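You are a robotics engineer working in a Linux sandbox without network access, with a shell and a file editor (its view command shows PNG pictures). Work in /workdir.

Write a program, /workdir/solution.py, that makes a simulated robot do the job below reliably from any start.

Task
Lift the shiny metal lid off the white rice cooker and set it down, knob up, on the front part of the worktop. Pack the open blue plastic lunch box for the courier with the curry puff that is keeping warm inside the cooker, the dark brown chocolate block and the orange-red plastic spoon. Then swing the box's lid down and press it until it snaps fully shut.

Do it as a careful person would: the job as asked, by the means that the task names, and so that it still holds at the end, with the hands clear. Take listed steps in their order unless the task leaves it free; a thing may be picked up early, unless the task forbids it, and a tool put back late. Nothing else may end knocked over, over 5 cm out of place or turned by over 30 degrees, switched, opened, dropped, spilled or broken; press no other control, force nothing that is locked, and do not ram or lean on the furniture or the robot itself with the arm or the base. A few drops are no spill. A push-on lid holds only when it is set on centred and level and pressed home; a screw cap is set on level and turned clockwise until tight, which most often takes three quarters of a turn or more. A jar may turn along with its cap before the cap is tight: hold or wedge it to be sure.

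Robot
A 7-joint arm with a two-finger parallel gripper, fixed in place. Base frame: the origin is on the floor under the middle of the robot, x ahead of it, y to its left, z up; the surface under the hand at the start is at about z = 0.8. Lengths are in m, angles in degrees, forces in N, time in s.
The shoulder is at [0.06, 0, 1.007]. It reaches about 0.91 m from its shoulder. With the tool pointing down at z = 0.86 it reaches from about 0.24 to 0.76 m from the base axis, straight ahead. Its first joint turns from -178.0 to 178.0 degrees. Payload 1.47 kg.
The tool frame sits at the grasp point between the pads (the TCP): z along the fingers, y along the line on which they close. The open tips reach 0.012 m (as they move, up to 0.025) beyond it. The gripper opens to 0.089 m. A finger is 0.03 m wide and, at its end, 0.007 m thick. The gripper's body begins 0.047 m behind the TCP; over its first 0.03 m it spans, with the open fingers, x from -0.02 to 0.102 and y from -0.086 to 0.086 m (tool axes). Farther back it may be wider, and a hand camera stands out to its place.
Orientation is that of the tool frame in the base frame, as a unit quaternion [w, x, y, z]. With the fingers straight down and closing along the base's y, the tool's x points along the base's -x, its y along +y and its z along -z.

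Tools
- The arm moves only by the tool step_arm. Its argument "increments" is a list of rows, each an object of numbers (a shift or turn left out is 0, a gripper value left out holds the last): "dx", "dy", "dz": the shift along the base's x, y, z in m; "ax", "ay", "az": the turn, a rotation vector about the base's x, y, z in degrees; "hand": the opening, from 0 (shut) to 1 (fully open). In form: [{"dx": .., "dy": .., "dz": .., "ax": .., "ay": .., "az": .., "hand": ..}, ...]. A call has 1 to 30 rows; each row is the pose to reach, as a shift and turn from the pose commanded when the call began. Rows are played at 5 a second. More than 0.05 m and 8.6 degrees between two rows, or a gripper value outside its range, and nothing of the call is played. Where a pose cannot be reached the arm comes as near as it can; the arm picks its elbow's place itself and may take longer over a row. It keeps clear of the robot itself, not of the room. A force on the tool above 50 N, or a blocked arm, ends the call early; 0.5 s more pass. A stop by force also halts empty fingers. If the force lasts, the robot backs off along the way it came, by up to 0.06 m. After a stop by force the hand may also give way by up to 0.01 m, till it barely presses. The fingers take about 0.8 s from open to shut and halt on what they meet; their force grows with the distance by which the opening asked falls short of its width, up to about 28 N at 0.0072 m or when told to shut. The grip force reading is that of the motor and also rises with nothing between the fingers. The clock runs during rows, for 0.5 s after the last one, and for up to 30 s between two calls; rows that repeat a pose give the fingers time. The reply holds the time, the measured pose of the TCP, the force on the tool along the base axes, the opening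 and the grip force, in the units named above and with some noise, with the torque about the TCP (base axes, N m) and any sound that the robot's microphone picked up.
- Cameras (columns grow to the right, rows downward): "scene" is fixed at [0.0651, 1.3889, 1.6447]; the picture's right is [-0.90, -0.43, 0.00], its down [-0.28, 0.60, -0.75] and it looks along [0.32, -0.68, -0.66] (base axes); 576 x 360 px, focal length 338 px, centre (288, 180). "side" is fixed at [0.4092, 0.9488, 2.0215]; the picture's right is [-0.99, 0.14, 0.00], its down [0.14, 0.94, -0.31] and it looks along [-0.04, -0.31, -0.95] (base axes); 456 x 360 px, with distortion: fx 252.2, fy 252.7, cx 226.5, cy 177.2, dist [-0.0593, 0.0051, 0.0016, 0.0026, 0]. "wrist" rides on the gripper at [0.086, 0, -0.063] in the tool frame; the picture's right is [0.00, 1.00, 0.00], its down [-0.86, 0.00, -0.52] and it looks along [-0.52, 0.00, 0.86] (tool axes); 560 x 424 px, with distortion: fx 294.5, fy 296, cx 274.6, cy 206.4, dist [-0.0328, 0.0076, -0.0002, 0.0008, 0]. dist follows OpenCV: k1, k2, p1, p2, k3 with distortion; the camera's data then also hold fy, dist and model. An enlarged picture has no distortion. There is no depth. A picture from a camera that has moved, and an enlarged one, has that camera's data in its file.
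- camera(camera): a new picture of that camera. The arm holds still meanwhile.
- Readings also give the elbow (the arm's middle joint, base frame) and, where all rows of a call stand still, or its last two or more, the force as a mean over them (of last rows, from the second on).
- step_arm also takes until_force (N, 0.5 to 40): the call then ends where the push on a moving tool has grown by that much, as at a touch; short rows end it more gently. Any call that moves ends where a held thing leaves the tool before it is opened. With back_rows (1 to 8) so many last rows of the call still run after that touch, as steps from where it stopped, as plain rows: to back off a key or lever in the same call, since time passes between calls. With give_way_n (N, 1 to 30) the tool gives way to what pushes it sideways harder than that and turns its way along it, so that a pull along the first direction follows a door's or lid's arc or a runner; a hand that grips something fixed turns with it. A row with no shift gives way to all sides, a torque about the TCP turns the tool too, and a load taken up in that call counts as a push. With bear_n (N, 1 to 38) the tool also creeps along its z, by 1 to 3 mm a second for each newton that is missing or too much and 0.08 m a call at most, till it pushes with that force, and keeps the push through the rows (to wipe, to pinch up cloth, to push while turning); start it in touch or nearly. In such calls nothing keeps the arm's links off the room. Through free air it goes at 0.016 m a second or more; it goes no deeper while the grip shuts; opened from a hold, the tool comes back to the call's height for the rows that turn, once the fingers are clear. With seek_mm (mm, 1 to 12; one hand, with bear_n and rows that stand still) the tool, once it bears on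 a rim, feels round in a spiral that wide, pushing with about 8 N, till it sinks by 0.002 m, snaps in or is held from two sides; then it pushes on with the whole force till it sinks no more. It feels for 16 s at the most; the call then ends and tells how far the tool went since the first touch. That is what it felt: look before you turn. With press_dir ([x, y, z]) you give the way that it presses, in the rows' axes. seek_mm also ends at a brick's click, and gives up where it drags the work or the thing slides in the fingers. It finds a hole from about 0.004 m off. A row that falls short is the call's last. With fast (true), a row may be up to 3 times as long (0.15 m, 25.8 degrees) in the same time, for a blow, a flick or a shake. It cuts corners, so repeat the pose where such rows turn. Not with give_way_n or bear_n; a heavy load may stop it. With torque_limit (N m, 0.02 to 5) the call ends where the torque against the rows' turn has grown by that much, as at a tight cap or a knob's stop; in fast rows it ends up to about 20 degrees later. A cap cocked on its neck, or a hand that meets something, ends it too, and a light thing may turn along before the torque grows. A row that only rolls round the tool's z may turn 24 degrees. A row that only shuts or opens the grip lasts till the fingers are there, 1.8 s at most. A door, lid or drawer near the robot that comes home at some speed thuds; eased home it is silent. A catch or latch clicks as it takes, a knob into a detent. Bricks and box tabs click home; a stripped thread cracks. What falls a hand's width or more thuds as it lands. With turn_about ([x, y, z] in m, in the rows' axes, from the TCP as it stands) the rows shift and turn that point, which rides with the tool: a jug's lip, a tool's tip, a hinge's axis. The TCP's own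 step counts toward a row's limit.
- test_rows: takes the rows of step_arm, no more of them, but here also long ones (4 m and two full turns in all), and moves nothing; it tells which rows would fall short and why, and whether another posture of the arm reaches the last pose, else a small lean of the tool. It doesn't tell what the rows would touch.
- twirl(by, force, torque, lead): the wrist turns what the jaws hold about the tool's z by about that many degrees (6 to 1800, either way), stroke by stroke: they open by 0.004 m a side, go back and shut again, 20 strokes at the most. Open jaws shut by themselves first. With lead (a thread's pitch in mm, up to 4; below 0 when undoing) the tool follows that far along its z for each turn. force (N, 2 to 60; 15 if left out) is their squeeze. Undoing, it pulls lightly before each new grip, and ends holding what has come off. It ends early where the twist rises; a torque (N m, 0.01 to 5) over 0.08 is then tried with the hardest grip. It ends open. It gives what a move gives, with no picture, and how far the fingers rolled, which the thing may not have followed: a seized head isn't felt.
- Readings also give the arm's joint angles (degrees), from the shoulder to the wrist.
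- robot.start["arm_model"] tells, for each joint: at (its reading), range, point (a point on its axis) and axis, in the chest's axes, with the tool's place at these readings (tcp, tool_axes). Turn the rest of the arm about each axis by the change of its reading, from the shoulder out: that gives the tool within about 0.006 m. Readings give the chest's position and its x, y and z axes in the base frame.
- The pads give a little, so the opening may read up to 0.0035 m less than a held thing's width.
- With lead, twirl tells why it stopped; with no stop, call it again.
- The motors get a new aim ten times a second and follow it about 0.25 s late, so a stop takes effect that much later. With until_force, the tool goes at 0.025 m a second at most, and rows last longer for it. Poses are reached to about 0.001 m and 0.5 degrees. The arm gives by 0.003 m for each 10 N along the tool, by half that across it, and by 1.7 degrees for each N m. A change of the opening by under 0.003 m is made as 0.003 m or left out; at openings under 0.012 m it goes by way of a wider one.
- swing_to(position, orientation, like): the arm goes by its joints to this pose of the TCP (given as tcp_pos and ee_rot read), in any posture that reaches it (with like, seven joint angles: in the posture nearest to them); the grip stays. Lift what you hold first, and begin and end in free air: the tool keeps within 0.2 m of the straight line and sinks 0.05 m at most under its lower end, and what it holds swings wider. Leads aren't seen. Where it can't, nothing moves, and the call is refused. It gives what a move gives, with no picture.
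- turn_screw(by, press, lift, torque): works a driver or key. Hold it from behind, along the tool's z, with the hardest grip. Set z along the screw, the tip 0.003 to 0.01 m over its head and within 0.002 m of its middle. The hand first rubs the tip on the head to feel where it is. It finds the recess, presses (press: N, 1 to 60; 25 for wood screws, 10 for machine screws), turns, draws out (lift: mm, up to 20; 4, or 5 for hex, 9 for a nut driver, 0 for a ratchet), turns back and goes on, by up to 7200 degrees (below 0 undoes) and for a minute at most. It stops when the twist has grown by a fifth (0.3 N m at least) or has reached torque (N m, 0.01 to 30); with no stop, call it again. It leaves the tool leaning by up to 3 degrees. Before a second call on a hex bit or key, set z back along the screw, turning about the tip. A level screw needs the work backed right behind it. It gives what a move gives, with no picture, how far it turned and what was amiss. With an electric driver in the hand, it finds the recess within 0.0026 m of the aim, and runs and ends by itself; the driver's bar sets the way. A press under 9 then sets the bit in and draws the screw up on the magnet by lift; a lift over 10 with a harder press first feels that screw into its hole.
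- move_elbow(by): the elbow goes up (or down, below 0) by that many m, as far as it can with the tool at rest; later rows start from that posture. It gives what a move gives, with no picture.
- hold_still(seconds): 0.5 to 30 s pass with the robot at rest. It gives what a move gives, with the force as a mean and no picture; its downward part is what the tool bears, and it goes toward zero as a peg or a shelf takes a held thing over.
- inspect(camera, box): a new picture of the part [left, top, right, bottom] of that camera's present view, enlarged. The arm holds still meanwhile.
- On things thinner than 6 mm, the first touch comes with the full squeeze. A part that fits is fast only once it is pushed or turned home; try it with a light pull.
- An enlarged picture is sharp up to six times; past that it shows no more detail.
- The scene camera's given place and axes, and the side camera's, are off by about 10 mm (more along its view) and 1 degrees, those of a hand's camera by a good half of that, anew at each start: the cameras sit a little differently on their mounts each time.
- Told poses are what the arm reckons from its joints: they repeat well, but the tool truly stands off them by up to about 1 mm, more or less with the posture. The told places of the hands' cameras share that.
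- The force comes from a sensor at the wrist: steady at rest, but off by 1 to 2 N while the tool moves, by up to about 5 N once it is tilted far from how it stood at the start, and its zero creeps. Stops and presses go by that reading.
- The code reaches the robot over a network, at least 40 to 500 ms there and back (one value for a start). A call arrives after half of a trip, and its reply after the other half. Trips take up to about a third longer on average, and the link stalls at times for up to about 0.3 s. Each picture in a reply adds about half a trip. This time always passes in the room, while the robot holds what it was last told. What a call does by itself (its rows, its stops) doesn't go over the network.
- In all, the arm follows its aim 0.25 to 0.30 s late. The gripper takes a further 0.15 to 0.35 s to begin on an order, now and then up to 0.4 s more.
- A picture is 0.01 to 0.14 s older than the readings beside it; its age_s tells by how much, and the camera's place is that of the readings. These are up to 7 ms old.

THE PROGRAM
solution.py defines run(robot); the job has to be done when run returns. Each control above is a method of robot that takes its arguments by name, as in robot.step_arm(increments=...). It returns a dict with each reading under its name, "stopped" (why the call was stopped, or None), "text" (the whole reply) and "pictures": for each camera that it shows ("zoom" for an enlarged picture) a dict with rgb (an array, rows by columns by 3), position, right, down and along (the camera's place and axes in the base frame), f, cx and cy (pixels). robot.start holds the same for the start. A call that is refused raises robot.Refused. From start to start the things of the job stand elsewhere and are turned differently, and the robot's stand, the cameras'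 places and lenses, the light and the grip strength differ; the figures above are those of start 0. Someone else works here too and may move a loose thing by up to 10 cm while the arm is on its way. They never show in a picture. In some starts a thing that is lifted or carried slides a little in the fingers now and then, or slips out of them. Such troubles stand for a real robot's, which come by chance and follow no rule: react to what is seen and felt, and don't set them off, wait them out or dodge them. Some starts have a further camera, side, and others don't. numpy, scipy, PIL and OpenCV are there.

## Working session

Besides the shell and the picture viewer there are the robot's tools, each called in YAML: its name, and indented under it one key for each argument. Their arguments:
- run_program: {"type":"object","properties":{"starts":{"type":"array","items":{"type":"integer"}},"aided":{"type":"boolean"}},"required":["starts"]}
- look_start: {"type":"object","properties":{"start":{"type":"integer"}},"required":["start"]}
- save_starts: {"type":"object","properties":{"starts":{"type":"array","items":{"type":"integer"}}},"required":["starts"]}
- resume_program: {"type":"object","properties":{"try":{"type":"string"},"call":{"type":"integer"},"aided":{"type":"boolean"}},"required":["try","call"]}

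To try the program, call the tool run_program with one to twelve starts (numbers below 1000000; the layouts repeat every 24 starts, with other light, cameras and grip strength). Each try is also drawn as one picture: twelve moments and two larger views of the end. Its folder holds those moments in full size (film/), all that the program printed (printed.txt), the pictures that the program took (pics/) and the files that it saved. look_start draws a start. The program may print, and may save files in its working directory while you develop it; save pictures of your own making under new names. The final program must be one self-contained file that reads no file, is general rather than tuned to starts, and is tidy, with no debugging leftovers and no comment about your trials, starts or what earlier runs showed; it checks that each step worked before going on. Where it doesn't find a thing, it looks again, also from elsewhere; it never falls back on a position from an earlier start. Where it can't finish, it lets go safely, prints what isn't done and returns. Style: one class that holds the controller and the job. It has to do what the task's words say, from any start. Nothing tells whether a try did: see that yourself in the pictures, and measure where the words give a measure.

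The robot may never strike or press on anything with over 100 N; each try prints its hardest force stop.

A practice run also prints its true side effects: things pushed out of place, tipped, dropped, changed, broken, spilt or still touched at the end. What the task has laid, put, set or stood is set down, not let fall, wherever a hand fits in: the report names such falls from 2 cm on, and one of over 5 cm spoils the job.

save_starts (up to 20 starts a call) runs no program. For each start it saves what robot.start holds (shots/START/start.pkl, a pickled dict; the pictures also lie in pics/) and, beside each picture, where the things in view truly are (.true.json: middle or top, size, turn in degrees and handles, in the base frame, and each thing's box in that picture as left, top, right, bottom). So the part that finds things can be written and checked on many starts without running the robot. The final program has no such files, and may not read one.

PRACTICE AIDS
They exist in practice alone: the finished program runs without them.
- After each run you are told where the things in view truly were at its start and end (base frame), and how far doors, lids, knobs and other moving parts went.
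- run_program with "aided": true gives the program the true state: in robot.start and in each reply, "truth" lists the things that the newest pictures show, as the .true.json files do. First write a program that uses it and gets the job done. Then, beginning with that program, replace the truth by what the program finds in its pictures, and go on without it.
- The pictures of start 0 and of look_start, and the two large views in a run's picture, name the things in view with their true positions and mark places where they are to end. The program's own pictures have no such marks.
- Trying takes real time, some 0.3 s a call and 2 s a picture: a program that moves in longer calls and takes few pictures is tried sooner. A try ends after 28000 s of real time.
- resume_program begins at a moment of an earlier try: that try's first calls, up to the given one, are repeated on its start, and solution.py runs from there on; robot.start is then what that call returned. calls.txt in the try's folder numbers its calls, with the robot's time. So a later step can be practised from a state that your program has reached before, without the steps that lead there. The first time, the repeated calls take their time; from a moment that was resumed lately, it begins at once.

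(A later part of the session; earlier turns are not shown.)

View /workdir/v/inbox_038.png

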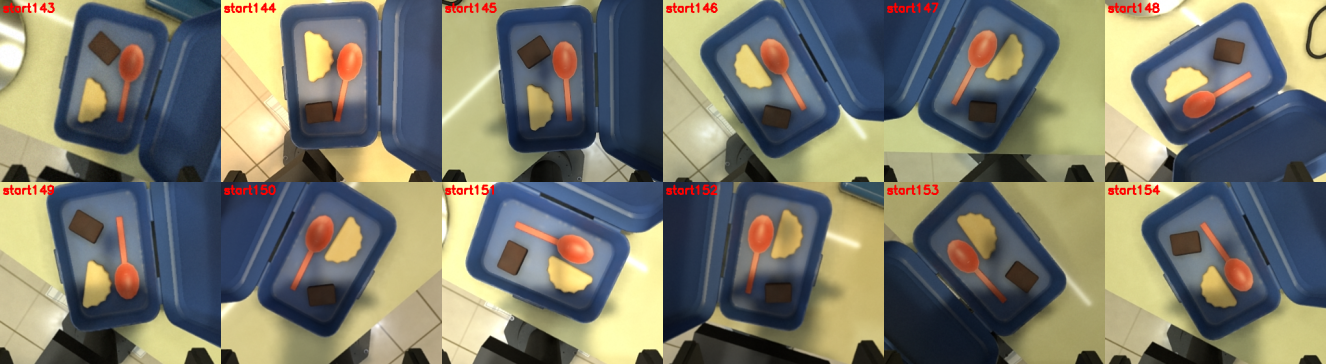

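run_program:
  starts: [155,156,157,158,159,160,161,162,163,164,165,166]

```text
start 155: the program ran to its end; ended at 283 s after 128 calls; force stops 0; side effects: none; picture: runs/039_start155/film.png
truly, at the start (base frame, m): rice cooker lid middle [0.69, 0.295, 0.982], turned -135.0 degrees; worktop top [0.4, 0.63, 0.8], turned 180.0 degrees; lunch box top [0.283, 0.117, 0.804], turned -84.0 degrees; chocolate block middle [0.436, 0.61, 0.81], turned 49.0 degrees; soup spoon middle [0.315, 0.628, 0.803], turned -121.0 degrees; lunch box lid middle [0.394, 0.128, 0.91], turned to 105.0 degrees (shut 0.0, open 105.0)
truly, at the end (base frame, m): rice cooker lid middle [0.389, 0.415, 0.828], turned -109.0 degrees; worktop top [0.4, 0.63, 0.8], turned 180.0 degrees; lunch box top [0.284, 0.117, 0.804], turned -84.0 degrees; chocolate block middle [0.269, 0.065, 0.814], turned 128.0 degrees; soup spoon middle [0.311, 0.119, 0.807], turned -84.0 degrees; lunch box lid middle [0.281, 0.117, 0.867], turned to -0.0 degrees (shut 0.0, open 105.0); lunch box middle [0.284, 0.117, 0.821], turned -84.0 degrees; mixer whisk middle [0.547, 0.05, 1.078], turned to -0.0 degrees (shut 0.0, open 360.0); water temperature dial middle [0.355, -0.19, 1.165], turned to 0.0 degrees (shut 0.0, open 240.0); dispenser tap middle [0.402, -0.19, 1.231], turned to 0.0 degrees (shut 0.0, open 60.0)
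truly, parts that move: lunch box lid turns from 0 (shut) to 105 (open) degrees: 105 at the start, -0 to 105 on the way, -0 at the end; mixer whisk turns from 0 (shut) to 360 (open) degrees: -0 at the start, -0 to -0 on the way, -0 at the end; dispenser tap turns from 0 (shut) to 60 (open) degrees: 0 at the start, 0 to 0 on the way, 0 at the end; water temperature dial turns from 0 (shut) to 240 (open) degrees: 0 at the start, 0 to 0 on the way, 0 at the end; mixer head turns from 0 (shut) to 52 (open) degrees: 52 at the start, 52 to 52 on the way, 52 at the end; cook lever turns from 0 (shut) to 16 (open) degrees: -0 at the start, -0 to -0 on the way, -0 at the end; pot cupboard left door turns from 0 (shut) to 92 (open) degrees: 0 at the start, 0 to 0 on the way, 0 at the end; mixer speed dial turns from 0 (shut) to 120 (open) degrees: 0 at the start, 0 to 0 on the way, 0 at the end
The lunch box is packed and shut.

start 156: the program ran to its end; ended at 293 s after 120 calls; force stops 0; side effects: none; picture: runs/039_start156/film.png
truly, at the start (base frame, m): rice cooker lid middle [0.69, 0.245, 0.982], turned -135.0 degrees; worktop top [0.4, 0.58, 0.8], turned 180.0 degrees; lunch box top [0.352, 0.385, 0.804], turned 113.0 degrees; chocolate block middle [0.272, 0.562, 0.81], turned 41.0 degrees; soup spoon middle [0.398, 0.64, 0.803], turned -146.0 degrees; lunch box lid middle [0.249, 0.342, 0.91], turned to 105.0 degrees (shut 0.0, open 105.0); lunch box middle [0.352, 0.385, 0.821], turned 113.0 degrees
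truly, at the end (base frame, m): rice cooker lid middle [0.35, 0.139, 0.828], turned -131.0 degrees; worktop top [0.4, 0.58, 0.8], turned 180.0 degrees; lunch box top [0.352, 0.385, 0.804], turned 113.0 degrees; chocolate block middle [0.391, 0.346, 0.814], turned 24.0 degrees; soup spoon middle [0.327, 0.374, 0.807], turned 113.0 degrees; lunch box lid middle [0.355, 0.386, 0.867], turned to -0.0 degrees (shut 0.0, open 105.0); lunch box middle [0.352, 0.385, 0.821], turned 113.0 degrees; cook lever middle [0.598, 0.337, 0.871], turned to -0.0 degrees (shut 0.0, open 16.0); canister lid middle [0.735, 0.44, 1.045], turned 180.0 degrees; mango middle [0.621, 0.626, 0.888], turned -160.0 degrees; mango middle [0.629, 0.584, 0.837], turned 165.0 degrees; green canister middle [0.735, 0.44, 0.92], turned 180.0 degrees; rice cooker pot middle [0.69, 0.245, 0.899], turned -135.0 degrees; rice cooker middle [0.687, 0.248, 0.875], turned -135.0 degrees; mango middle [0.587, 0.679, 0.842], turned -92.0 degrees; blue basin middle [0.625, 0.655, 0.849], turned 180.0 degrees
truly, parts that move: lunch box lid turns from 0 (shut) to 105 (open) degrees: 105 at the start, -0 to 105 on the way, -0 at the end; mixer whisk turns from 0 (shut) to 360 (open) degrees: -0 at the start, -0 to -0 on the way, -0 at the end; cook lever turns from 0 (shut) to 16 (open) degrees: -0 at the start, -0 to -0 on the way, -0 at the end; mixer head turns from 0 (shut) to 52 (open) degrees: 52 at the start, 52 to 52 on the way, 52 at the end; water temperature dial turns from 0 (shut) to 240 (open) degrees: 0 at the start, 0 to 0 on the way, 0 at the end; pot cupboard left door turns from 0 (shut) to 92 (open) degrees: 0 at the start, 0 to 0 on the way, 0 at the end; pot cupboard right door turns from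 0 (shut) to 92 (open) degrees: 0 at the start, 0 to 0 on the way, 0 at the end
The lunch box is packed and shut.

start 157: the program ran to its end; ended at 334 s after 134 calls; force stops 0; side effects: none; picture: runs/039_start157/film.png
truly, at the start (base frame, m): rice cooker lid middle [0.69, 0.295, 0.982], turned -135.0 degrees; worktop top [0.4, 0.63, 0.8], turned 180.0 degrees; lunch box top [0.284, 0.119, 0.804], turned -83.0 degrees; chocolate block middle [0.244, 0.491, 0.81], turned 94.0 degrees; soup spoon middle [0.265, 0.382, 0.803], turned 131.0 degrees; lunch box lid middle [0.395, 0.132, 0.91], turned to 105.0 degrees (shut 0.0, open 105.0); water temperature dial middle [0.355, -0.19, 1.165], turned to 0.0 degrees (shut 0.0, open 240.0); mixer whisk middle [0.547, 0.05, 1.078], turned to -0.0 degrees (shut 0.0, open 360.0); dispenser tap middle [0.402, -0.19, 1.231], turned to 0.0 degrees (shut 0.0, open 60.0); mixer head middle [0.729, 0.05, 1.142], turned to 52.0 degrees (shut 0.0, open 52.0); lunch box middle [0.284, 0.119, 0.821], turned -83.0 degrees; mixer bowl middle [0.691, -0.205, 1.293], turned -120.0 degrees; mixer speed dial middle [0.755, -0.029, 0.93], turned to 0.0 degrees (shut 0.0, open 120.0); stand mixer middle [0.65, 0.05, 0.924], turned -90.0 degrees
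truly, at the end (base frame, m): rice cooker lid middle [0.349, 0.686, 0.828], turned -53.0 degrees; worktop top [0.4, 0.63, 0.8], turned 180.0 degrees; lunch box top [0.286, 0.12, 0.804], turned -83.0 degrees; chocolate block middle [0.258, 0.166, 0.814], turned -16.0 degrees; soup spoon middle [0.312, 0.122, 0.807], turned -83.0 degrees; lunch box lid middle [0.283, 0.119, 0.867], turned to -0.0 degrees (shut 0.0, open 105.0); lunch box middle [0.286, 0.12, 0.821], turned -83.0 degrees; mixer whisk middle [0.547, 0.05, 1.078], turned to -0.0 degrees (shut 0.0, open 360.0); water temperature dial middle [0.355, -0.19, 1.165], turned to 0.0 degrees (shut 0.0, open 240.0); dispenser tap middle [0.402, -0.19, 1.231], turned to 0.0 degrees (shut 0.0, open 60.0)
truly, parts that move: lunch box lid turns from 0 (shut) to 105 (open) degrees: 105 at the start, -0 to 105 on the way, -0 at the end; water temperature dial turns from 0 (shut) to 240 (open) degrees: 0 at the start, 0 to 0 on the way, 0 at the end; mixer whisk turns from 0 (shut) to 360 (open) degrees: -0 at the start, -0 to -0 on the way, -0 at the end; dispenser tap turns from 0 (shut) to 60 (open) degrees: 0 at the start, 0 to 0 on the way, 0 at the end; mixer head turns from 0 (shut) to 52 (open) degrees: 52 at the start, 52 to 52 on the way, 52 at the end; mixer speed dial turns from 0 (shut) to 120 (open) degrees: 0 at the start, 0 to 0 on the way, 0 at the end; cook lever turns from 0 (shut) to 16 (open) degrees: -0 at the start, -0 to -0 on the way, -0 at the end; pot cupboard left door turns from 0 (shut) to 92 (open) degrees: 0 at the start, 0 to 0 on the way, 0 at the end
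The lunch box is packed and shut.

start 158: the program ran to its end; ended at 290 s after 127 calls; force stops 0; side effects: none; picture: runs/039_start158/film.png
truly, at the start (base frame, m): rice cooker lid middle [0.696, -0.35, 0.982], turned 180.0 degrees; worktop top [0.728, 0.092, 0.8], turned 135.0 degrees; lunch box top [0.345, -0.123, 0.804], turned -137.0 degrees; chocolate block middle [0.52, -0.222, 0.81], turned 30.0 degrees; soup spoon middle [0.542, 0.023, 0.803], turned -176.0 degrees; lunch box lid middle [0.422, -0.205, 0.91], turned to 105.0 degrees (shut 0.0, open 105.0); lunch box middle [0.345, -0.123, 0.821], turned -137.0 degrees
truly, at the end (base frame, m): rice cooker lid middle [0.816, 0.236, 0.828], turned -114.0 degrees; worktop top [0.728, 0.092, 0.8], turned 135.0 degrees; lunch box top [0.347, -0.124, 0.804], turned -137.0 degrees; chocolate block middle [0.37, -0.077, 0.814], turned 176.0 degrees; soup spoon middle [0.366, -0.143, 0.807], turned -135.0 degrees; lunch box lid middle [0.345, -0.122, 0.867], turned to -0.0 degrees (shut 0.0, open 105.0); lunch box middle [0.347, -0.124, 0.821], turned -137.0 degrees; mixer whisk middle [0.422, -0.422, 1.078], turned to -0.0 degrees (shut 0.0, open 360.0); water temperature dial middle [0.117, -0.456, 1.165], turned to 0.0 degrees (shut 0.0, open 240.0); cook lever middle [0.696, -0.22, 0.871], turned to -0.0 degrees (shut 0.0, open 16.0)
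truly, parts that move: lunch box lid turns from 0 (shut) to 105 (open) degrees: 105 at the start, -0 to 105 on the way, -0 at the end; mixer whisk turns from 0 (shut) to 360 (open) degrees: -0 at the start, -0 to -0 on the way, -0 at the end; water temperature dial turns from 0 (shut) to 240 (open) degrees: 0 at the start, 0 to 0 on the way, 0 at the end; dispenser tap turns from 0 (shut) to 60 (open) degrees: 0 at the start, 0 to 0 on the way, 0 at the end; mixer head turns from 0 (shut) to 52 (open) degrees: 52 at the start, 52 to 52 on the way, 52 at the end; cook lever turns from 0 (shut) to 16 (open) degrees: -0 at the start, -0 to -0 on the way, -0 at the end; pot cupboard left door turns from 0 (shut) to 92 (open) degrees: 0 at the start, 0 to 0 on the way, 0 at the end; pot cupboard right door turns from 0 (shut) to 92 (open) degrees: 0 at the start, 0 to 0 on the way, 0 at the end
The lunch box is packed and shut.

start 159: the program ran to its end; ended at 490 s after 252 calls; force stops 0; side effects: none; picture: runs/039_start159/film.png
truly, at the start (base frame, m): rice cooker lid middle [0.69, 0.295, 0.982], turned -135.0 degrees; worktop top [0.4, 0.63, 0.8], turned 180.0 degrees; lunch box top [0.3, 0.306, 0.804], turned -109.0 degrees; chocolate block middle [0.474, 0.411, 0.81], turned 140.0 degrees; soup spoon middle [0.379, 0.699, 0.803], turned -50.0 degrees; lunch box lid middle [0.406, 0.269, 0.91], turned to 105.0 degrees (shut 0.0, open 105.0); lunch box middle [0.3, 0.306, 0.821], turned -109.0 degrees; mixer whisk middle [0.547, 0.05, 1.078], turned to -0.0 degrees (shut 0.0, open 360.0)
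truly, at the end (base frame, m): rice cooker lid middle [0.659, 0.292, 0.988], turned -136.0 degrees; worktop top [0.4, 0.63, 0.8], turned 180.0 degrees; lunch box top [0.3, 0.306, 0.804], turned -109.0 degrees; chocolate block middle [0.474, 0.411, 0.81], turned 140.0 degrees; soup spoon middle [0.379, 0.699, 0.803], turned -50.0 degrees; lunch box lid middle [0.406, 0.269, 0.91], turned to 105.0 degrees (shut 0.0, open 105.0); coriander seed jar middle [0.83, 0.305, 1.122], turned -113.0 degrees; garlic powder jar middle [0.83, 0.253, 1.097], turned -117.0 degrees; cumin jar middle [0.83, 0.36, 1.11], turned -118.0 degrees; mixer whisk middle [0.547, 0.05, 1.078], turned to -0.0 degrees (shut 0.0, open 360.0); almond drop bottle middle [0.835, 0.197, 1.16], turned -125.0 degrees; canister lid middle [0.735, 0.49, 1.045], turned 180.0 degrees; baking soda jar middle [0.835, 0.197, 1.085], turned -125.0 degrees; rice cooker pot middle [0.69, 0.295, 0.899], turned -135.0 degrees; oregano jar middle [0.83, 0.415, 1.105], turned -113.0 degrees; mixer head middle [0.729, 0.05, 1.142], turned to 52.0 degrees (shut 0.0, open 52.0)
truly, parts that move: lunch box lid turns from 0 (shut) to 105 (open) degrees: 105 at the start, 105 to 105 on the way, 105 at the end; mixer whisk turns from 0 (shut) to 360 (open) degrees: -0 at the start, -0 to -0 on the way, -0 at the end; water temperature dial turns from 0 (shut) to 240 (open) degrees: 0 at the start, 0 to 0 on the way, 0 at the end; dispenser tap turns from 0 (shut) to 60 (open) degrees: 0 at the start, 0 to 0 on the way, 0 at the end; mixer head turns from 0 (shut) to 52 (open) degrees: 52 at the start, 52 to 52 on the way, 52 at the end; cook lever turns from 0 (shut) to 16 (open) degrees: -0 at the start, -0 to -0 on the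 way, -0 at the end
move_lid: stopped in row 4: the held thing left the tool; the commanded pose is now the measured one
move_lid: could not line up on the lid
move_lid: could not line up on the lid
move_lid: could not line up on the lid
move_lid: could not line up on the lid
move_lid: could not line up on the lid
move_lid: could not line up on the lid
move_lid: could not line up on the lid
Giving up: could not line up on the lid
Not done: set the cooker's lid down, pack the curry puff, pack the chocolate, pack the spoon, shut the box

start 160: the program ran to its end; ended at 296 s after 127 calls; force stops 0; side effects: none; picture: runs/039_start160/film.png
truly, at the start (base frame, m): rice cooker lid middle [0.74, 0.245, 0.982], turned -135.0 degrees; worktop top [0.45, 0.58, 0.8], turned 180.0 degrees; lunch box top [0.424, 0.32, 0.804], turned 163.0 degrees; chocolate block middle [0.396, 0.546, 0.81], turned 161.0 degrees; soup spoon middle [0.394, 0.468, 0.803], turned -166.0 degrees; lunch box lid middle [0.392, 0.213, 0.91], turned to 105.0 degrees (shut 0.0, open 105.0); mixer whisk middle [0.597, 0.0, 1.078], turned to -0.0 degrees (shut 0.0, open 360.0); lunch box middle [0.424, 0.32, 0.821], turned 163.0 degrees
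truly, at the end (base frame, m): rice cooker lid middle [0.401, 0.713, 0.828], turned -70.0 degrees; worktop top [0.45, 0.58, 0.8], turned 180.0 degrees; lunch box top [0.424, 0.32, 0.804], turned 163.0 degrees; chocolate block middle [0.477, 0.327, 0.814], turned -77.0 degrees; soup spoon middle [0.416, 0.295, 0.807], turned 163.0 degrees; lunch box lid middle [0.425, 0.322, 0.867], turned to -0.0 degrees (shut 0.0, open 105.0); lunch box middle [0.424, 0.32, 0.821], turned 163.0 degrees; cook lever middle [0.648, 0.337, 0.871], turned to -0.0 degrees (shut 0.0, open 16.0); canister lid middle [0.785, 0.44, 1.045], turned 180.0 degrees; rice cooker pot middle [0.74, 0.245, 0.899], turned -135.0 degrees; rice cooker middle [0.737, 0.248, 0.875], turned -135.0 degrees; green canister middle [0.785, 0.44, 0.92], turned 180.0 degrees; mango middle [0.671, 0.626, 0.888], turned -160.0 degrees; mango middle [0.679, 0.584, 0.837], turned 165.0 degrees; mixer whisk middle [0.597, 0.0, 1.078], turned to -0.0 degrees (shut 0.0, open 360.0); mango middle [0.637, 0.679, 0.842], turned -92.0 degrees
truly, parts that move: lunch box lid turns from 0 (shut) to 105 (open) degrees: 105 at the start, -0 to 105 on the way, -0 at the end; mixer whisk turns from 0 (shut) to 360 (open) degrees: -0 at the start, -0 to -0 on the way, -0 at the end; mixer head turns from 0 (shut) to 52 (open) degrees: 52 at the start, 52 to 52 on the way, 52 at the end; cook lever turns from 0 (shut) to 16 (open) degrees: -0 at the start, -0 to -0 on the way, -0 at the end; pot cupboard right door turns from 0 (shut) to 92 (open) degrees: 0 at the start, 0 to 0 on the way, 0 at the end; pot cupboard left door turns from 0 (shut) to 92 (open) degrees: 0 at the start, 0 to 0 on the way, 0 at the end; cutlery unit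 top drawer slides from 0 (shut) to 380 (open) mm: 0 at the start, 0 to 0 on the way, 0 at the end
The lunch box is packed and shut.

start 161: the program ran to its end; ended at 293 s after 123 calls; force stops 0; side effects: none; picture: runs/039_start161/film.png
truly, at the start (base frame, m): rice cooker lid middle [0.732, -0.315, 0.982], turned 180.0 degrees; worktop top [0.764, 0.127, 0.8], turned 135.0 degrees; lunch box top [0.517, 0.013, 0.804], turned -103.0 degrees; chocolate block middle [0.71, -0.034, 0.81], turned 164.0 degrees; soup spoon middle [0.723, 0.135, 0.803], turned -82.0 degrees; lunch box lid middle [0.626, -0.012, 0.91], turned to 105.0 degrees (shut 0.0, open 105.0); mixer whisk middle [0.457, -0.387, 1.078], turned to -0.0 degrees (shut 0.0, open 360.0); water temperature dial middle [0.152, -0.421, 1.165], turned to 0.0 degrees (shut 0.0, open 240.0); dispenser tap middle [0.185, -0.454, 1.231], turned to 0.0 degrees (shut 0.0, open 60.0); lunch box middle [0.517, 0.013, 0.821], turned -103.0 degrees
truly, at the end (base frame, m): rice cooker lid middle [0.395, -0.185, 0.828], turned 151.0 degrees; worktop top [0.764, 0.127, 0.8], turned 135.0 degrees; lunch box top [0.519, 0.014, 0.804], turned -103.0 degrees; chocolate block middle [0.509, 0.067, 0.814], turned -134.0 degrees; soup spoon middle [0.543, 0.008, 0.807], turned -101.0 degrees; lunch box lid middle [0.516, 0.014, 0.867], turned to -0.0 degrees (shut 0.0, open 105.0); lunch box middle [0.519, 0.014, 0.821], turned -103.0 degrees; cook lever middle [0.732, -0.185, 0.871], turned to -0.0 degrees (shut 0.0, open 16.0); mixer whisk middle [0.457, -0.387, 1.078], turned to -0.0 degrees (shut 0.0, open 360.0)
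truly, parts that move: lunch box lid turns from 0 (shut) to 105 (open) degrees: 105 at the start, -0 to 105 on the way, -0 at the end; mixer whisk turns from 0 (shut) to 360 (open) degrees: -0 at the start, -0 to -0 on the way, -0 at the end; water temperature dial turns from 0 (shut) to 240 (open) degrees: 0 at the start, 0 to 0 on the way, 0 at the end; dispenser tap turns from 0 (shut) to 60 (open) degrees: 0 at the start, 0 to 0 on the way, 0 at the end; cook lever turns from 0 (shut) to 16 (open) degrees: -0 at the start, -0 to -0 on the way, -0 at the end; mixer head turns from 0 (shut) to 52 (open) degrees: 52 at the start, 52 to 52 on the way, 52 at the end
The lunch box is packed and shut.

start 162: the program ran to its end; ended at 264 s after 116 calls; force stops 0; side effects: none; picture: runs/039_start162/film.png
truly, at the start (base frame, m): rice cooker lid middle [0.69, 0.245, 0.982], turned -135.0 degrees; worktop top [0.4, 0.58, 0.8], turned 180.0 degrees; lunch box top [0.288, 0.332, 0.804], turned 102.0 degrees; chocolate block middle [0.409, 0.658, 0.81], turned 62.0 degrees; soup spoon middle [0.283, 0.653, 0.803], turned -42.0 degrees; lunch box lid middle [0.179, 0.309, 0.91], turned to 105.0 degrees (shut 0.0, open 105.0); lunch box middle [0.288, 0.332, 0.821], turned 102.0 degrees; mixer whisk middle [0.547, 0.0, 1.078], turned to -0.0 degrees (shut 0.0, open 360.0); cook lever middle [0.598, 0.337, 0.871], turned to -0.0 degrees (shut 0.0, open 16.0)
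truly, at the end (base frame, m): rice cooker lid middle [0.461, 0.445, 0.828], turned -88.0 degrees; worktop top [0.4, 0.58, 0.8], turned 180.0 degrees; lunch box top [0.288, 0.332, 0.804], turned 102.0 degrees; chocolate block middle [0.296, 0.385, 0.814], turned -34.0 degrees; soup spoon middle [0.261, 0.325, 0.807], turned -78.0 degrees; lunch box lid middle [0.291, 0.333, 0.867], turned to -0.0 degrees (shut 0.0, open 105.0); lunch box middle [0.288, 0.332, 0.821], turned 102.0 degrees; cook lever middle [0.598, 0.337, 0.871], turned to -0.0 degrees (shut 0.0, open 16.0); rice cooker pot middle [0.69, 0.245, 0.899], turned -135.0 degrees; mixer whisk middle [0.547, 0.0, 1.078], turned to -0.0 degrees (shut 0.0, open 360.0); rice cooker middle [0.687, 0.248, 0.875], turned -135.0 degrees; canister lid middle [0.735, 0.44, 1.045], turned 180.0 degrees; green canister middle [0.735, 0.44, 0.92], turned 180.0 degrees; mango middle [0.629, 0.584, 0.837], turned 165.0 degrees; mango middle [0.621, 0.626, 0.888], turned -160.0 degrees
truly, parts that move: lunch box lid turns from 0 (shut) to 105 (open) degrees: 105 at the start, -0 to 105 on the way, -0 at the end; mixer whisk turns from 0 (shut) to 360 (open) degrees: -0 at the start, -0 to -0 on the way, -0 at the end; cook lever turns from 0 (shut) to 16 (open) degrees: -0 at the start, -0 to -0 on the way, -0 at the end; mixer head turns from 0 (shut) to 52 (open) degrees: 52 at the start, 52 to 52 on the way, 52 at the end; pot cupboard right door turns from 0 (shut) to 92 (open) degrees: 0 at the start, 0 to 0 on the way, 0 at the end; pot cupboard left door turns from 0 (shut) to 92 (open) degrees: 0 at the start, 0 to 0 on the way, 0 at the end
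The lunch box is packed and shut.

start 163: the program ran to its end; ended at 289 s after 128 calls; force stops 0; side effects: none; picture: runs/039_start163/film.png
truly, at the start (base frame, m): rice cooker lid middle [0.69, 0.195, 0.982], turned -135.0 degrees; worktop top [0.4, 0.53, 0.8], turned 180.0 degrees; lunch box top [0.338, 0.187, 0.804], turned -162.0 degrees; chocolate block middle [0.394, 0.529, 0.81], turned -100.0 degrees; soup spoon middle [0.291, 0.351, 0.803], turned 19.0 degrees; lunch box lid middle [0.373, 0.081, 0.91], turned to 105.0 degrees (shut 0.0, open 105.0); mixer whisk middle [0.547, -0.05, 1.078], turned to -0.0 degrees (shut 0.0, open 360.0); water temperature dial middle [0.355, -0.29, 1.165], turned to 0.0 degrees (shut 0.0, open 240.0); dispenser tap middle [0.402, -0.29, 1.231], turned to 0.0 degrees (shut 0.0, open 60.0); mixer head middle [0.729, -0.05, 1.142], turned to 52.0 degrees (shut 0.0, open 52.0); mixer bowl middle [0.691, -0.305, 1.293], turned -120.0 degrees; lunch box middle [0.338, 0.187, 0.821], turned -162.0 degrees; stand mixer middle [0.65, -0.05, 0.924], turned -90.0 degrees; mixer speed dial middle [0.755, -0.129, 0.93], turned to 0.0 degrees (shut 0.0, open 120.0)
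truly, at the end (base frame, m): rice cooker lid middle [0.374, 0.729, 0.828], turned -86.0 degrees; worktop top [0.4, 0.53, 0.8], turned 180.0 degrees; lunch box top [0.339, 0.187, 0.804], turned -162.0 degrees; chocolate block middle [0.285, 0.192, 0.814], turned -107.0 degrees; soup spoon middle [0.347, 0.163, 0.807], turned 15.0 degrees; lunch box lid middle [0.338, 0.19, 0.867], turned to -0.0 degrees (shut 0.0, open 105.0); lunch box middle [0.339, 0.187, 0.821], turned -162.0 degrees; cook lever middle [0.598, 0.287, 0.871], turned to -0.0 degrees (shut 0.0, open 16.0); mixer whisk middle [0.547, -0.05, 1.078], turned to -0.0 degrees (shut 0.0, open 360.0); rice cooker pot middle [0.69, 0.195, 0.899], turned -135.0 degrees; rice cooker middle [0.687, 0.198, 0.875], turned -135.0 degrees; canister lid middle [0.735, 0.39, 1.045], turned 180.0 degrees
truly, parts that move: lunch box lid turns from 0 (shut) to 105 (open) degrees: 105 at the start, -0 to 105 on the way, -0 at the end; mixer whisk turns from 0 (shut) to 360 (open) degrees: -0 at the start, -0 to -0 on the way, -0 at the end; water temperature dial turns from 0 (shut) to 240 (open) degrees: 0 at the start, 0 to 0 on the way, 0 at the end; dispenser tap turns from 0 (shut) to 60 (open) degrees: 0 at the start, 0 to 0 on the way, 0 at the end; mixer head turns from 0 (shut) to 52 (open) degrees: 52 at the start, 52 to 52 on the way, 52 at the end; mixer speed dial turns from 0 (shut) to 120 (open) degrees: 0 at the start, 0 to 0 on the way, 0 at the end; cook lever turns from 0 (shut) to 16 (open) degrees: -0 at the start, -0 to -0 on the way, -0 at the end; cutlery unit top drawer slides from 0 (shut) to 380 (open) mm: 0 at the start, 0 to 0 on the way, 0 at the end
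The lunch box is packed and shut.

start 164: the program ran to its end; ended at 262 s after 118 calls; force stops 0; side effects: none; picture: runs/039_start164/film.png
truly, at the start (base frame, m): rice cooker lid middle [0.74, 0.245, 0.982], turned -135.0 degrees; worktop top [0.45, 0.58, 0.8], turned 180.0 degrees; lunch box top [0.381, 0.059, 0.804], turned 37.0 degrees; chocolate block middle [0.528, 0.479, 0.81], turned 18.0 degrees; soup spoon middle [0.341, 0.48, 0.803], turned 76.0 degrees; lunch box lid middle [0.314, 0.149, 0.91], turned to 105.0 degrees (shut 0.0, open 105.0)
truly, at the end (base frame, m): rice cooker lid middle [0.404, 0.715, 0.828], turned -71.0 degrees; worktop top [0.45, 0.58, 0.8], turned 180.0 degrees; lunch box top [0.382, 0.059, 0.804], turned 37.0 degrees; chocolate block middle [0.434, 0.072, 0.814], turned -143.0 degrees; soup spoon middle [0.367, 0.085, 0.807], turned 35.0 degrees; lunch box lid middle [0.383, 0.057, 0.867], turned to -0.0 degrees (shut 0.0, open 105.0); mixer whisk middle [0.597, 0.0, 1.078], turned to -0.0 degrees (shut 0.0, open 360.0); lunch box middle [0.382, 0.059, 0.821], turned 37.0 degrees; water temperature dial middle [0.405, -0.24, 1.165], turned to 0.0 degrees (shut 0.0, open 240.0); dispenser tap middle [0.452, -0.24, 1.231], turned to 0.0 degrees (shut 0.0, open 60.0); mixer head middle [0.779, 0.0, 1.142], turned to 52.0 degrees (shut 0.0, open 52.0); stand mixer middle [0.7, 0.0, 0.924], turned -90.0 degrees; rice cooker cord middle [0.736, 0.128, 0.812]; rice cooker pot middle [0.74, 0.245, 0.899], turned -135.0 degrees; cook lever middle [0.648, 0.337, 0.871], turned to -0.0 degrees (shut 0.0, open 16.0); rice cooker middle [0.737, 0.248, 0.875], turned -135.0 degrees
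truly, parts that move: lunch box lid turns from 0 (shut) to 105 (open) degrees: 105 at the start, -0 to 105 on the way, -0 at the end; mixer whisk turns from 0 (shut) to 360 (open) degrees: -0 at the start, -0 to -0 on the way, -0 at the end; water temperature dial turns from 0 (shut) to 240 (open) degrees: 0 at the start, 0 to 0 on the way, 0 at the end; dispenser tap turns from 0 (shut) to 60 (open) degrees: 0 at the start, 0 to 0 on the way, 0 at the end; mixer head turns from 0 (shut) to 52 (open) degrees: 52 at the start, 52 to 52 on the way, 52 at the end; cook lever turns from 0 (shut) to 16 (open) degrees: -0 at the start, -0 to -0 on the way, -0 at the end
The lunch box is packed and shut.

start 165: the program ran to its end; ended at 289 s after 130 calls; force stops 0; side effects: none; picture: runs/039_start165/film.png
truly, at the start (base frame, m): rice cooker lid middle [0.69, 0.295, 0.982], turned -135.0 degrees; worktop top [0.4, 0.63, 0.8], turned 180.0 degrees; lunch box top [0.381, 0.148, 0.804], turned -78.0 degrees; chocolate block middle [0.365, 0.528, 0.81], turned 21.0 degrees; soup spoon middle [0.319, 0.702, 0.803], turned 129.0 degrees; lunch box lid middle [0.49, 0.172, 0.91], turned to 105.0 degrees (shut 0.0, open 105.0)
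truly, at the end (base frame, m): rice cooker lid middle [0.4, 0.395, 0.828], turned -156.0 degrees; worktop top [0.4, 0.63, 0.8], turned 180.0 degrees; lunch box top [0.388, 0.152, 0.804], turned -79.0 degrees; chocolate block middle [0.358, 0.196, 0.814], turned 77.0 degrees; soup spoon middle [0.413, 0.158, 0.807], turned -79.0 degrees; lunch box lid middle [0.385, 0.151, 0.867], turned to -0.0 degrees (shut 0.0, open 105.0); mixer whisk middle [0.547, 0.05, 1.078], turned to -0.0 degrees (shut 0.0, open 360.0); lunch box middle [0.388, 0.152, 0.821], turned -79.0 degrees; water temperature dial middle [0.355, -0.19, 1.165], turned to 0.0 degrees (shut 0.0, open 240.0); dispenser tap middle [0.402, -0.19, 1.231], turned to 0.0 degrees (shut 0.0, open 60.0); cook lever middle [0.598, 0.387, 0.871], turned to -0.0 degrees (shut 0.0, open 16.0); mixer head middle [0.729, 0.05, 1.142], turned to 52.0 degrees (shut 0.0, open 52.0); rice cooker pot middle [0.69, 0.295, 0.899], turned -135.0 degrees; rice cooker cord middle [0.686, 0.178, 0.812]; rice cooker middle [0.687, 0.298, 0.875], turned -135.0 degrees; stand mixer middle [0.65, 0.05, 0.924], turned -90.0 degrees
truly, parts that move: lunch box lid turns from 0 (shut) to 105 (open) degrees: 105 at the start, -0 to 105 on the way, -0 at the end; mixer whisk turns from 0 (shut) to 360 (open) degrees: -0 at the start, -0 to -0 on the way, -0 at the end; dispenser tap turns from 0 (shut) to 60 (open) degrees: 0 at the start, 0 to 0 on the way, 0 at the end; water temperature dial turns from 0 (shut) to 240 (open) degrees: 0 at the start, 0 to 0 on the way, 0 at the end; mixer head turns from 0 (shut) to 52 (open) degrees: 52 at the start, 52 to 52 on the way, 52 at the end; cook lever turns from 0 (shut) to 16 (open) degrees: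 -0 at the start, -0 to -0 on the way, -0 at the end; cutlery unit top drawer slides from 0 (shut) to 380 (open) mm: 0 at the start, 0 to 0 on the way, 0 at the end; pot cupboard left door turns from 0 (shut) to 92 (open) degrees: 0 at the start, 0 to 0 on the way, 0 at the end
The lunch box is packed and shut.

start 166: the program ran to its end; ended at 341 s after 141 calls; force stops 0; side effects: none; picture: runs/039_start166/film.png
truly, at the start (base frame, m): rice cooker lid middle [0.69, 0.295, 0.982], turned -135.0 degrees; worktop top [0.4, 0.63, 0.8], turned 180.0 degrees; lunch box top [0.352, 0.248, 0.804], turned 115.0 degrees; chocolate block middle [0.26, 0.435, 0.81], turned 36.0 degrees; soup spoon middle [0.305, 0.71, 0.803], turned -76.0 degrees; lunch box lid middle [0.25, 0.201, 0.91], turned to 105.0 degrees (shut 0.0, open 105.0); water temperature dial middle [0.355, -0.19, 1.165], turned to 0.0 degrees (shut 0.0, open 240.0); mixer whisk middle [0.547, 0.05, 1.078], turned to -0.0 degrees (shut 0.0, open 360.0); mixer head middle [0.729, 0.05, 1.142], turned to 52.0 degrees (shut 0.0, open 52.0); mixer bowl middle [0.691, -0.205, 1.293], turned -120.0 degrees; lunch box middle [0.352, 0.248, 0.821], turned 115.0 degrees; mixer speed dial middle [0.755, -0.029, 0.93], turned to 0.0 degrees (shut 0.0, open 120.0); stand mixer middle [0.65, 0.05, 0.924], turned -90.0 degrees
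truly, at the end (base frame, m): rice cooker lid middle [0.451, 0.514, 0.828], turned -42.0 degrees; worktop top [0.4, 0.63, 0.8], turned 180.0 degrees; lunch box top [0.352, 0.248, 0.804], turned 115.0 degrees; chocolate block middle [0.393, 0.211, 0.814], turned 161.0 degrees; soup spoon middle [0.333, 0.233, 0.807], turned 117.0 degrees; lunch box lid middle [0.355, 0.249, 0.867], turned to -0.0 degrees (shut 0.0, open 105.0); lunch box middle [0.352, 0.248, 0.821], turned 115.0 degrees; mixer whisk middle [0.547, 0.05, 1.078], turned to -0.0 degrees (shut 0.0, open 360.0); cook lever middle [0.598, 0.387, 0.871], turned to -0.0 degrees (shut 0.0, open 16.0); rice cooker pot middle [0.69, 0.295, 0.899], turned -135.0 degrees; rice cooker middle [0.687, 0.298, 0.875], turned -135.0 degrees; rice cooker cord middle [0.686, 0.178, 0.812]; canister lid middle [0.735, 0.49, 1.045], turned 180.0 degrees; mixer head middle [0.729, 0.05, 1.142], turned to 52.0 degrees (shut 0.0, open 52.0); green canister middle [0.735, 0.49, 0.92], turned 180.0 degrees; stand mixer middle [0.65, 0.05, 0.924], turned -90.0 degrees
truly, parts that move: lunch box lid turns from 0 (shut) to 105 (open) degrees: 105 at the start, -0 to 105 on the way, -0 at the end; water temperature dial turns from 0 (shut) to 240 (open) degrees: 0 at the start, 0 to 0 on the way, 0 at the end; mixer whisk turns from 0 (shut) to 360 (open) degrees: -0 at the start, -0 to -0 on the way, -0 at the end; mixer head turns from 0 (shut) to 52 (open) degrees: 52 at the start, 52 to 52 on the way, 52 at the end; mixer speed dial turns from 0 (shut) to 120 (open) degrees: 0 at the start, 0 to 0 on the way, 0 at the end; cook lever turns from 0 (shut) to 16 (open) degrees: -0 at the start, -0 to -0 on the way, -0 at the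 end; cutlery unit top drawer slides from 0 (shut) to 380 (open) mm: 0 at the start, 0 to 0 on the way, 0 at the end; pot cupboard right door turns from 0 (shut) to 92 (open) degrees: 0 at the start, 0 to 0 on the way, 0 at the end
pack: the hand met something over the spoon
The lunch box is packed and shut.
```

```bash
cd /workdir && md5sum solution.py && wc -l solution.py src/* && cat runs/039_start159/printed.txt && ls runs/039_start159 runs/039_start159/pics && cat runs/039_start159/calls.txt | head -80
```

```text
57ffd47b4888181fdb2174b9b636a64b  solution.py
  1512 solution.py
   365 src/a_geo.py
   290 src/b_vision.py
   374 src/c_arm.py
   226 src/d_look.py
   253 src/e_job.py
   101 src/x_truth.py
    63 src/y_dev.py
     4 src/z_run.py
  3188 total
move_lid: stopped in row 4: the held thing left the tool; the commanded pose is now the measured one
move_lid: could not line up on the lid
move_lid: could not line up on the lid
move_lid: could not line up on the lid
move_lid: could not line up on the lid
move_lid: could not line up on the lid
move_lid: could not line up on the lid
move_lid: could not line up on the lid
Giving up: could not line up on the lid
Not done: set the cooker's lid down, pack the curry puff, pack the chocolate, pack the spoon, shut the box
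runs/039_start159:
calls.txt
film
film.png
pics
printed.txt
solution.py

runs/039_start159/pics:
000_scene.json
000_scene.png
000_side.json
000_side.png
000_wrist.json
000_wrist.png
005_wrist.json
005_wrist.png
007_wrist.json
007_wrist.png
009_wrist.json
009_wrist.png
012_wrist.json
012_wrist.png
015_wrist.json
015_wrist.png
020_wrist.json
020_wrist.png
025_wrist.json
025_wrist.png
032_wrist.json
032_wrist.png
034_wrist.json
034_wrist.png
045_wrist.json
045_wrist.png
049_wrist.json
049_wrist.png
053_wrist.json
053_wrist.png
057_wrist.json
057_wrist.png
061_wrist.json
061_wrist.png
065_wrist.json
065_wrist.png
069_wrist.json
069_wrist.png
073_wrist.json
073_wrist.png
077_wrist.json
077_wrist.png
081_wrist.json
081_wrist.png
084_wrist.json
084_wrist.png
089_wrist.json
089_wrist.png
093_wrist.json
093_wrist.png
097_wrist.json
097_wrist.png
100_wrist.json
100_wrist.png
104_wrist.json
104_wrist.png
108_wrist.json
108_wrist.png
112_wrist.json
112_wrist.png
115_wrist.json
115_wrist.png
119_wrist.json
119_wrist.png
122_wrist.json
122_wrist.png
127_wrist.json
127_wrist.png
131_wrist.json
131_wrist.png
134_wrist.json
134_wrist.png
138_wrist.json
138_wrist.png
141_wrist.json
141_wrist.png
145_wrist.json
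145_wrist.png
148_wrist.json
148_wrist.png
152_wrist.json
152_wrist.png
155_wrist.json
155_wrist.png
158_wrist.json
158_wrist.png
163_wrist.json
163_wrist.png
166_wrist.json
166_wrist.png
170_wrist.json
170_wrist.png
173_wrist.json
173_wrist.png
176_wrist.json
176_wrist.png
180_wrist.json
180_wrist.png
183_wrist.json
183_wrist.png
186_wrist.json
186_wrist.png
190_wrist.json
190_wrist.png
193_wrist.json
193_wrist.png
197_wrist.json
197_wrist.png
201_wrist.json
201_wrist.png
204_wrist.json
204_wrist.png
207_wrist.json
207_wrist.png
211_wrist.json
211_wrist.png
214_wrist.json
214_wrist.png
217_wrist.json
217_wrist.png
221_wrist.json
221_wrist.png
224_wrist.json
224_wrist.png
227_wrist.json
227_wrist.png
232_wrist.json
232_wrist.png
235_wrist.json
235_wrist.png
238_wrist.json
238_wrist.png
241_wrist.json
241_wrist.png
245_wrist.json
245_wrist.png
248_wrist.json
248_wrist.png
251_wrist.json
251_wrist.png
254_wrist.json
254_wrist.png
258_wrist.json
258_wrist.png
261_wrist.json
261_wrist.png
265_wrist.json
265_wrist.png
268_wrist.json
268_wrist.png
272_wrist.json
272_wrist.png
275_wrist.json
275_wrist.png
278_wrist.json
278_wrist.png
281_wrist.json
281_wrist.png
285_wrist.json
285_wrist.png
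288_wrist.json
288_wrist.png
291_wrist.json
291_wrist.png
294_wrist.json
294_wrist.png
1 1.4 s step_arm
2 2.9 s step_arm
3 6.0 s swing_to
4 6.2 s camera
5 7.9 s swing_to
6 8.1 s camera
7 11.0 s swing_to
8 11.2 s camera
9 14.1 s swing_to
10 14.2 s camera
11 17.2 s swing_to
12 17.3 s camera
13 21.8 s step_arm
14 24.3 s step_arm
15 25.6 s swing_to
16 25.8 s camera
17 29.5 s step_arm
18 32.2 s step_arm
19 33.4 s swing_to
20 33.6 s camera
21 39.0 s step_arm
22 41.7 s step_arm
23 43.0 s swing_to
24 44.9 s step_arm
25 45.0 s camera
26 48.4 s step_arm
27 48.6 s camera
28 52.4 s step_arm
29 54.7 s step_arm
30 56.4 s step_arm
31 57.8 s step_arm
32 59.5 s hold_still
33 62.0 s step_arm
34 66.0 s step_arm
35 66.2 s camera
36 71.5 s step_arm
37 73.6 s step_arm
38 73.7 s camera
39 76.1 s step_arm
40 79.6 s step_arm
41 79.8 s camera
42 84.5 s step_arm
43 86.6 s step_arm
44 86.8 s camera
45 89.0 s step_arm
46 92.0 s step_arm
47 92.2 s camera
48 96.5 s step_arm
49 98.6 s step_arm
50 98.7 s camera
51 100.9 s step_arm
52 103.9 s step_arm
53 104.1 s camera
54 108.4 s step_arm
55 110.3 s step_arm
56 110.5 s camera
57 112.9 s step_arm
58 116.1 s step_arm
59 116.3 s camera
60 120.5 s step_arm
61 122.4 s step_arm
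62 122.5 s camera
63 124.7 s step_arm
64 127.8 s step_arm
65 127.9 s camera
66 129.9 s hold_still
67 133.8 s step_arm
68 135.6 s step_arm
69 135.8 s camera
70 137.9 s step_arm
71 141.0 s step_arm
72 141.1 s camera
73 145.3 s step_arm
74 147.2 s step_arm
75 147.4 s camera
76 149.9 s step_arm
77 152.9 s step_arm
78 153.1 s camera
79 157.3 s step_arm
80 159.2 s step_arm
```

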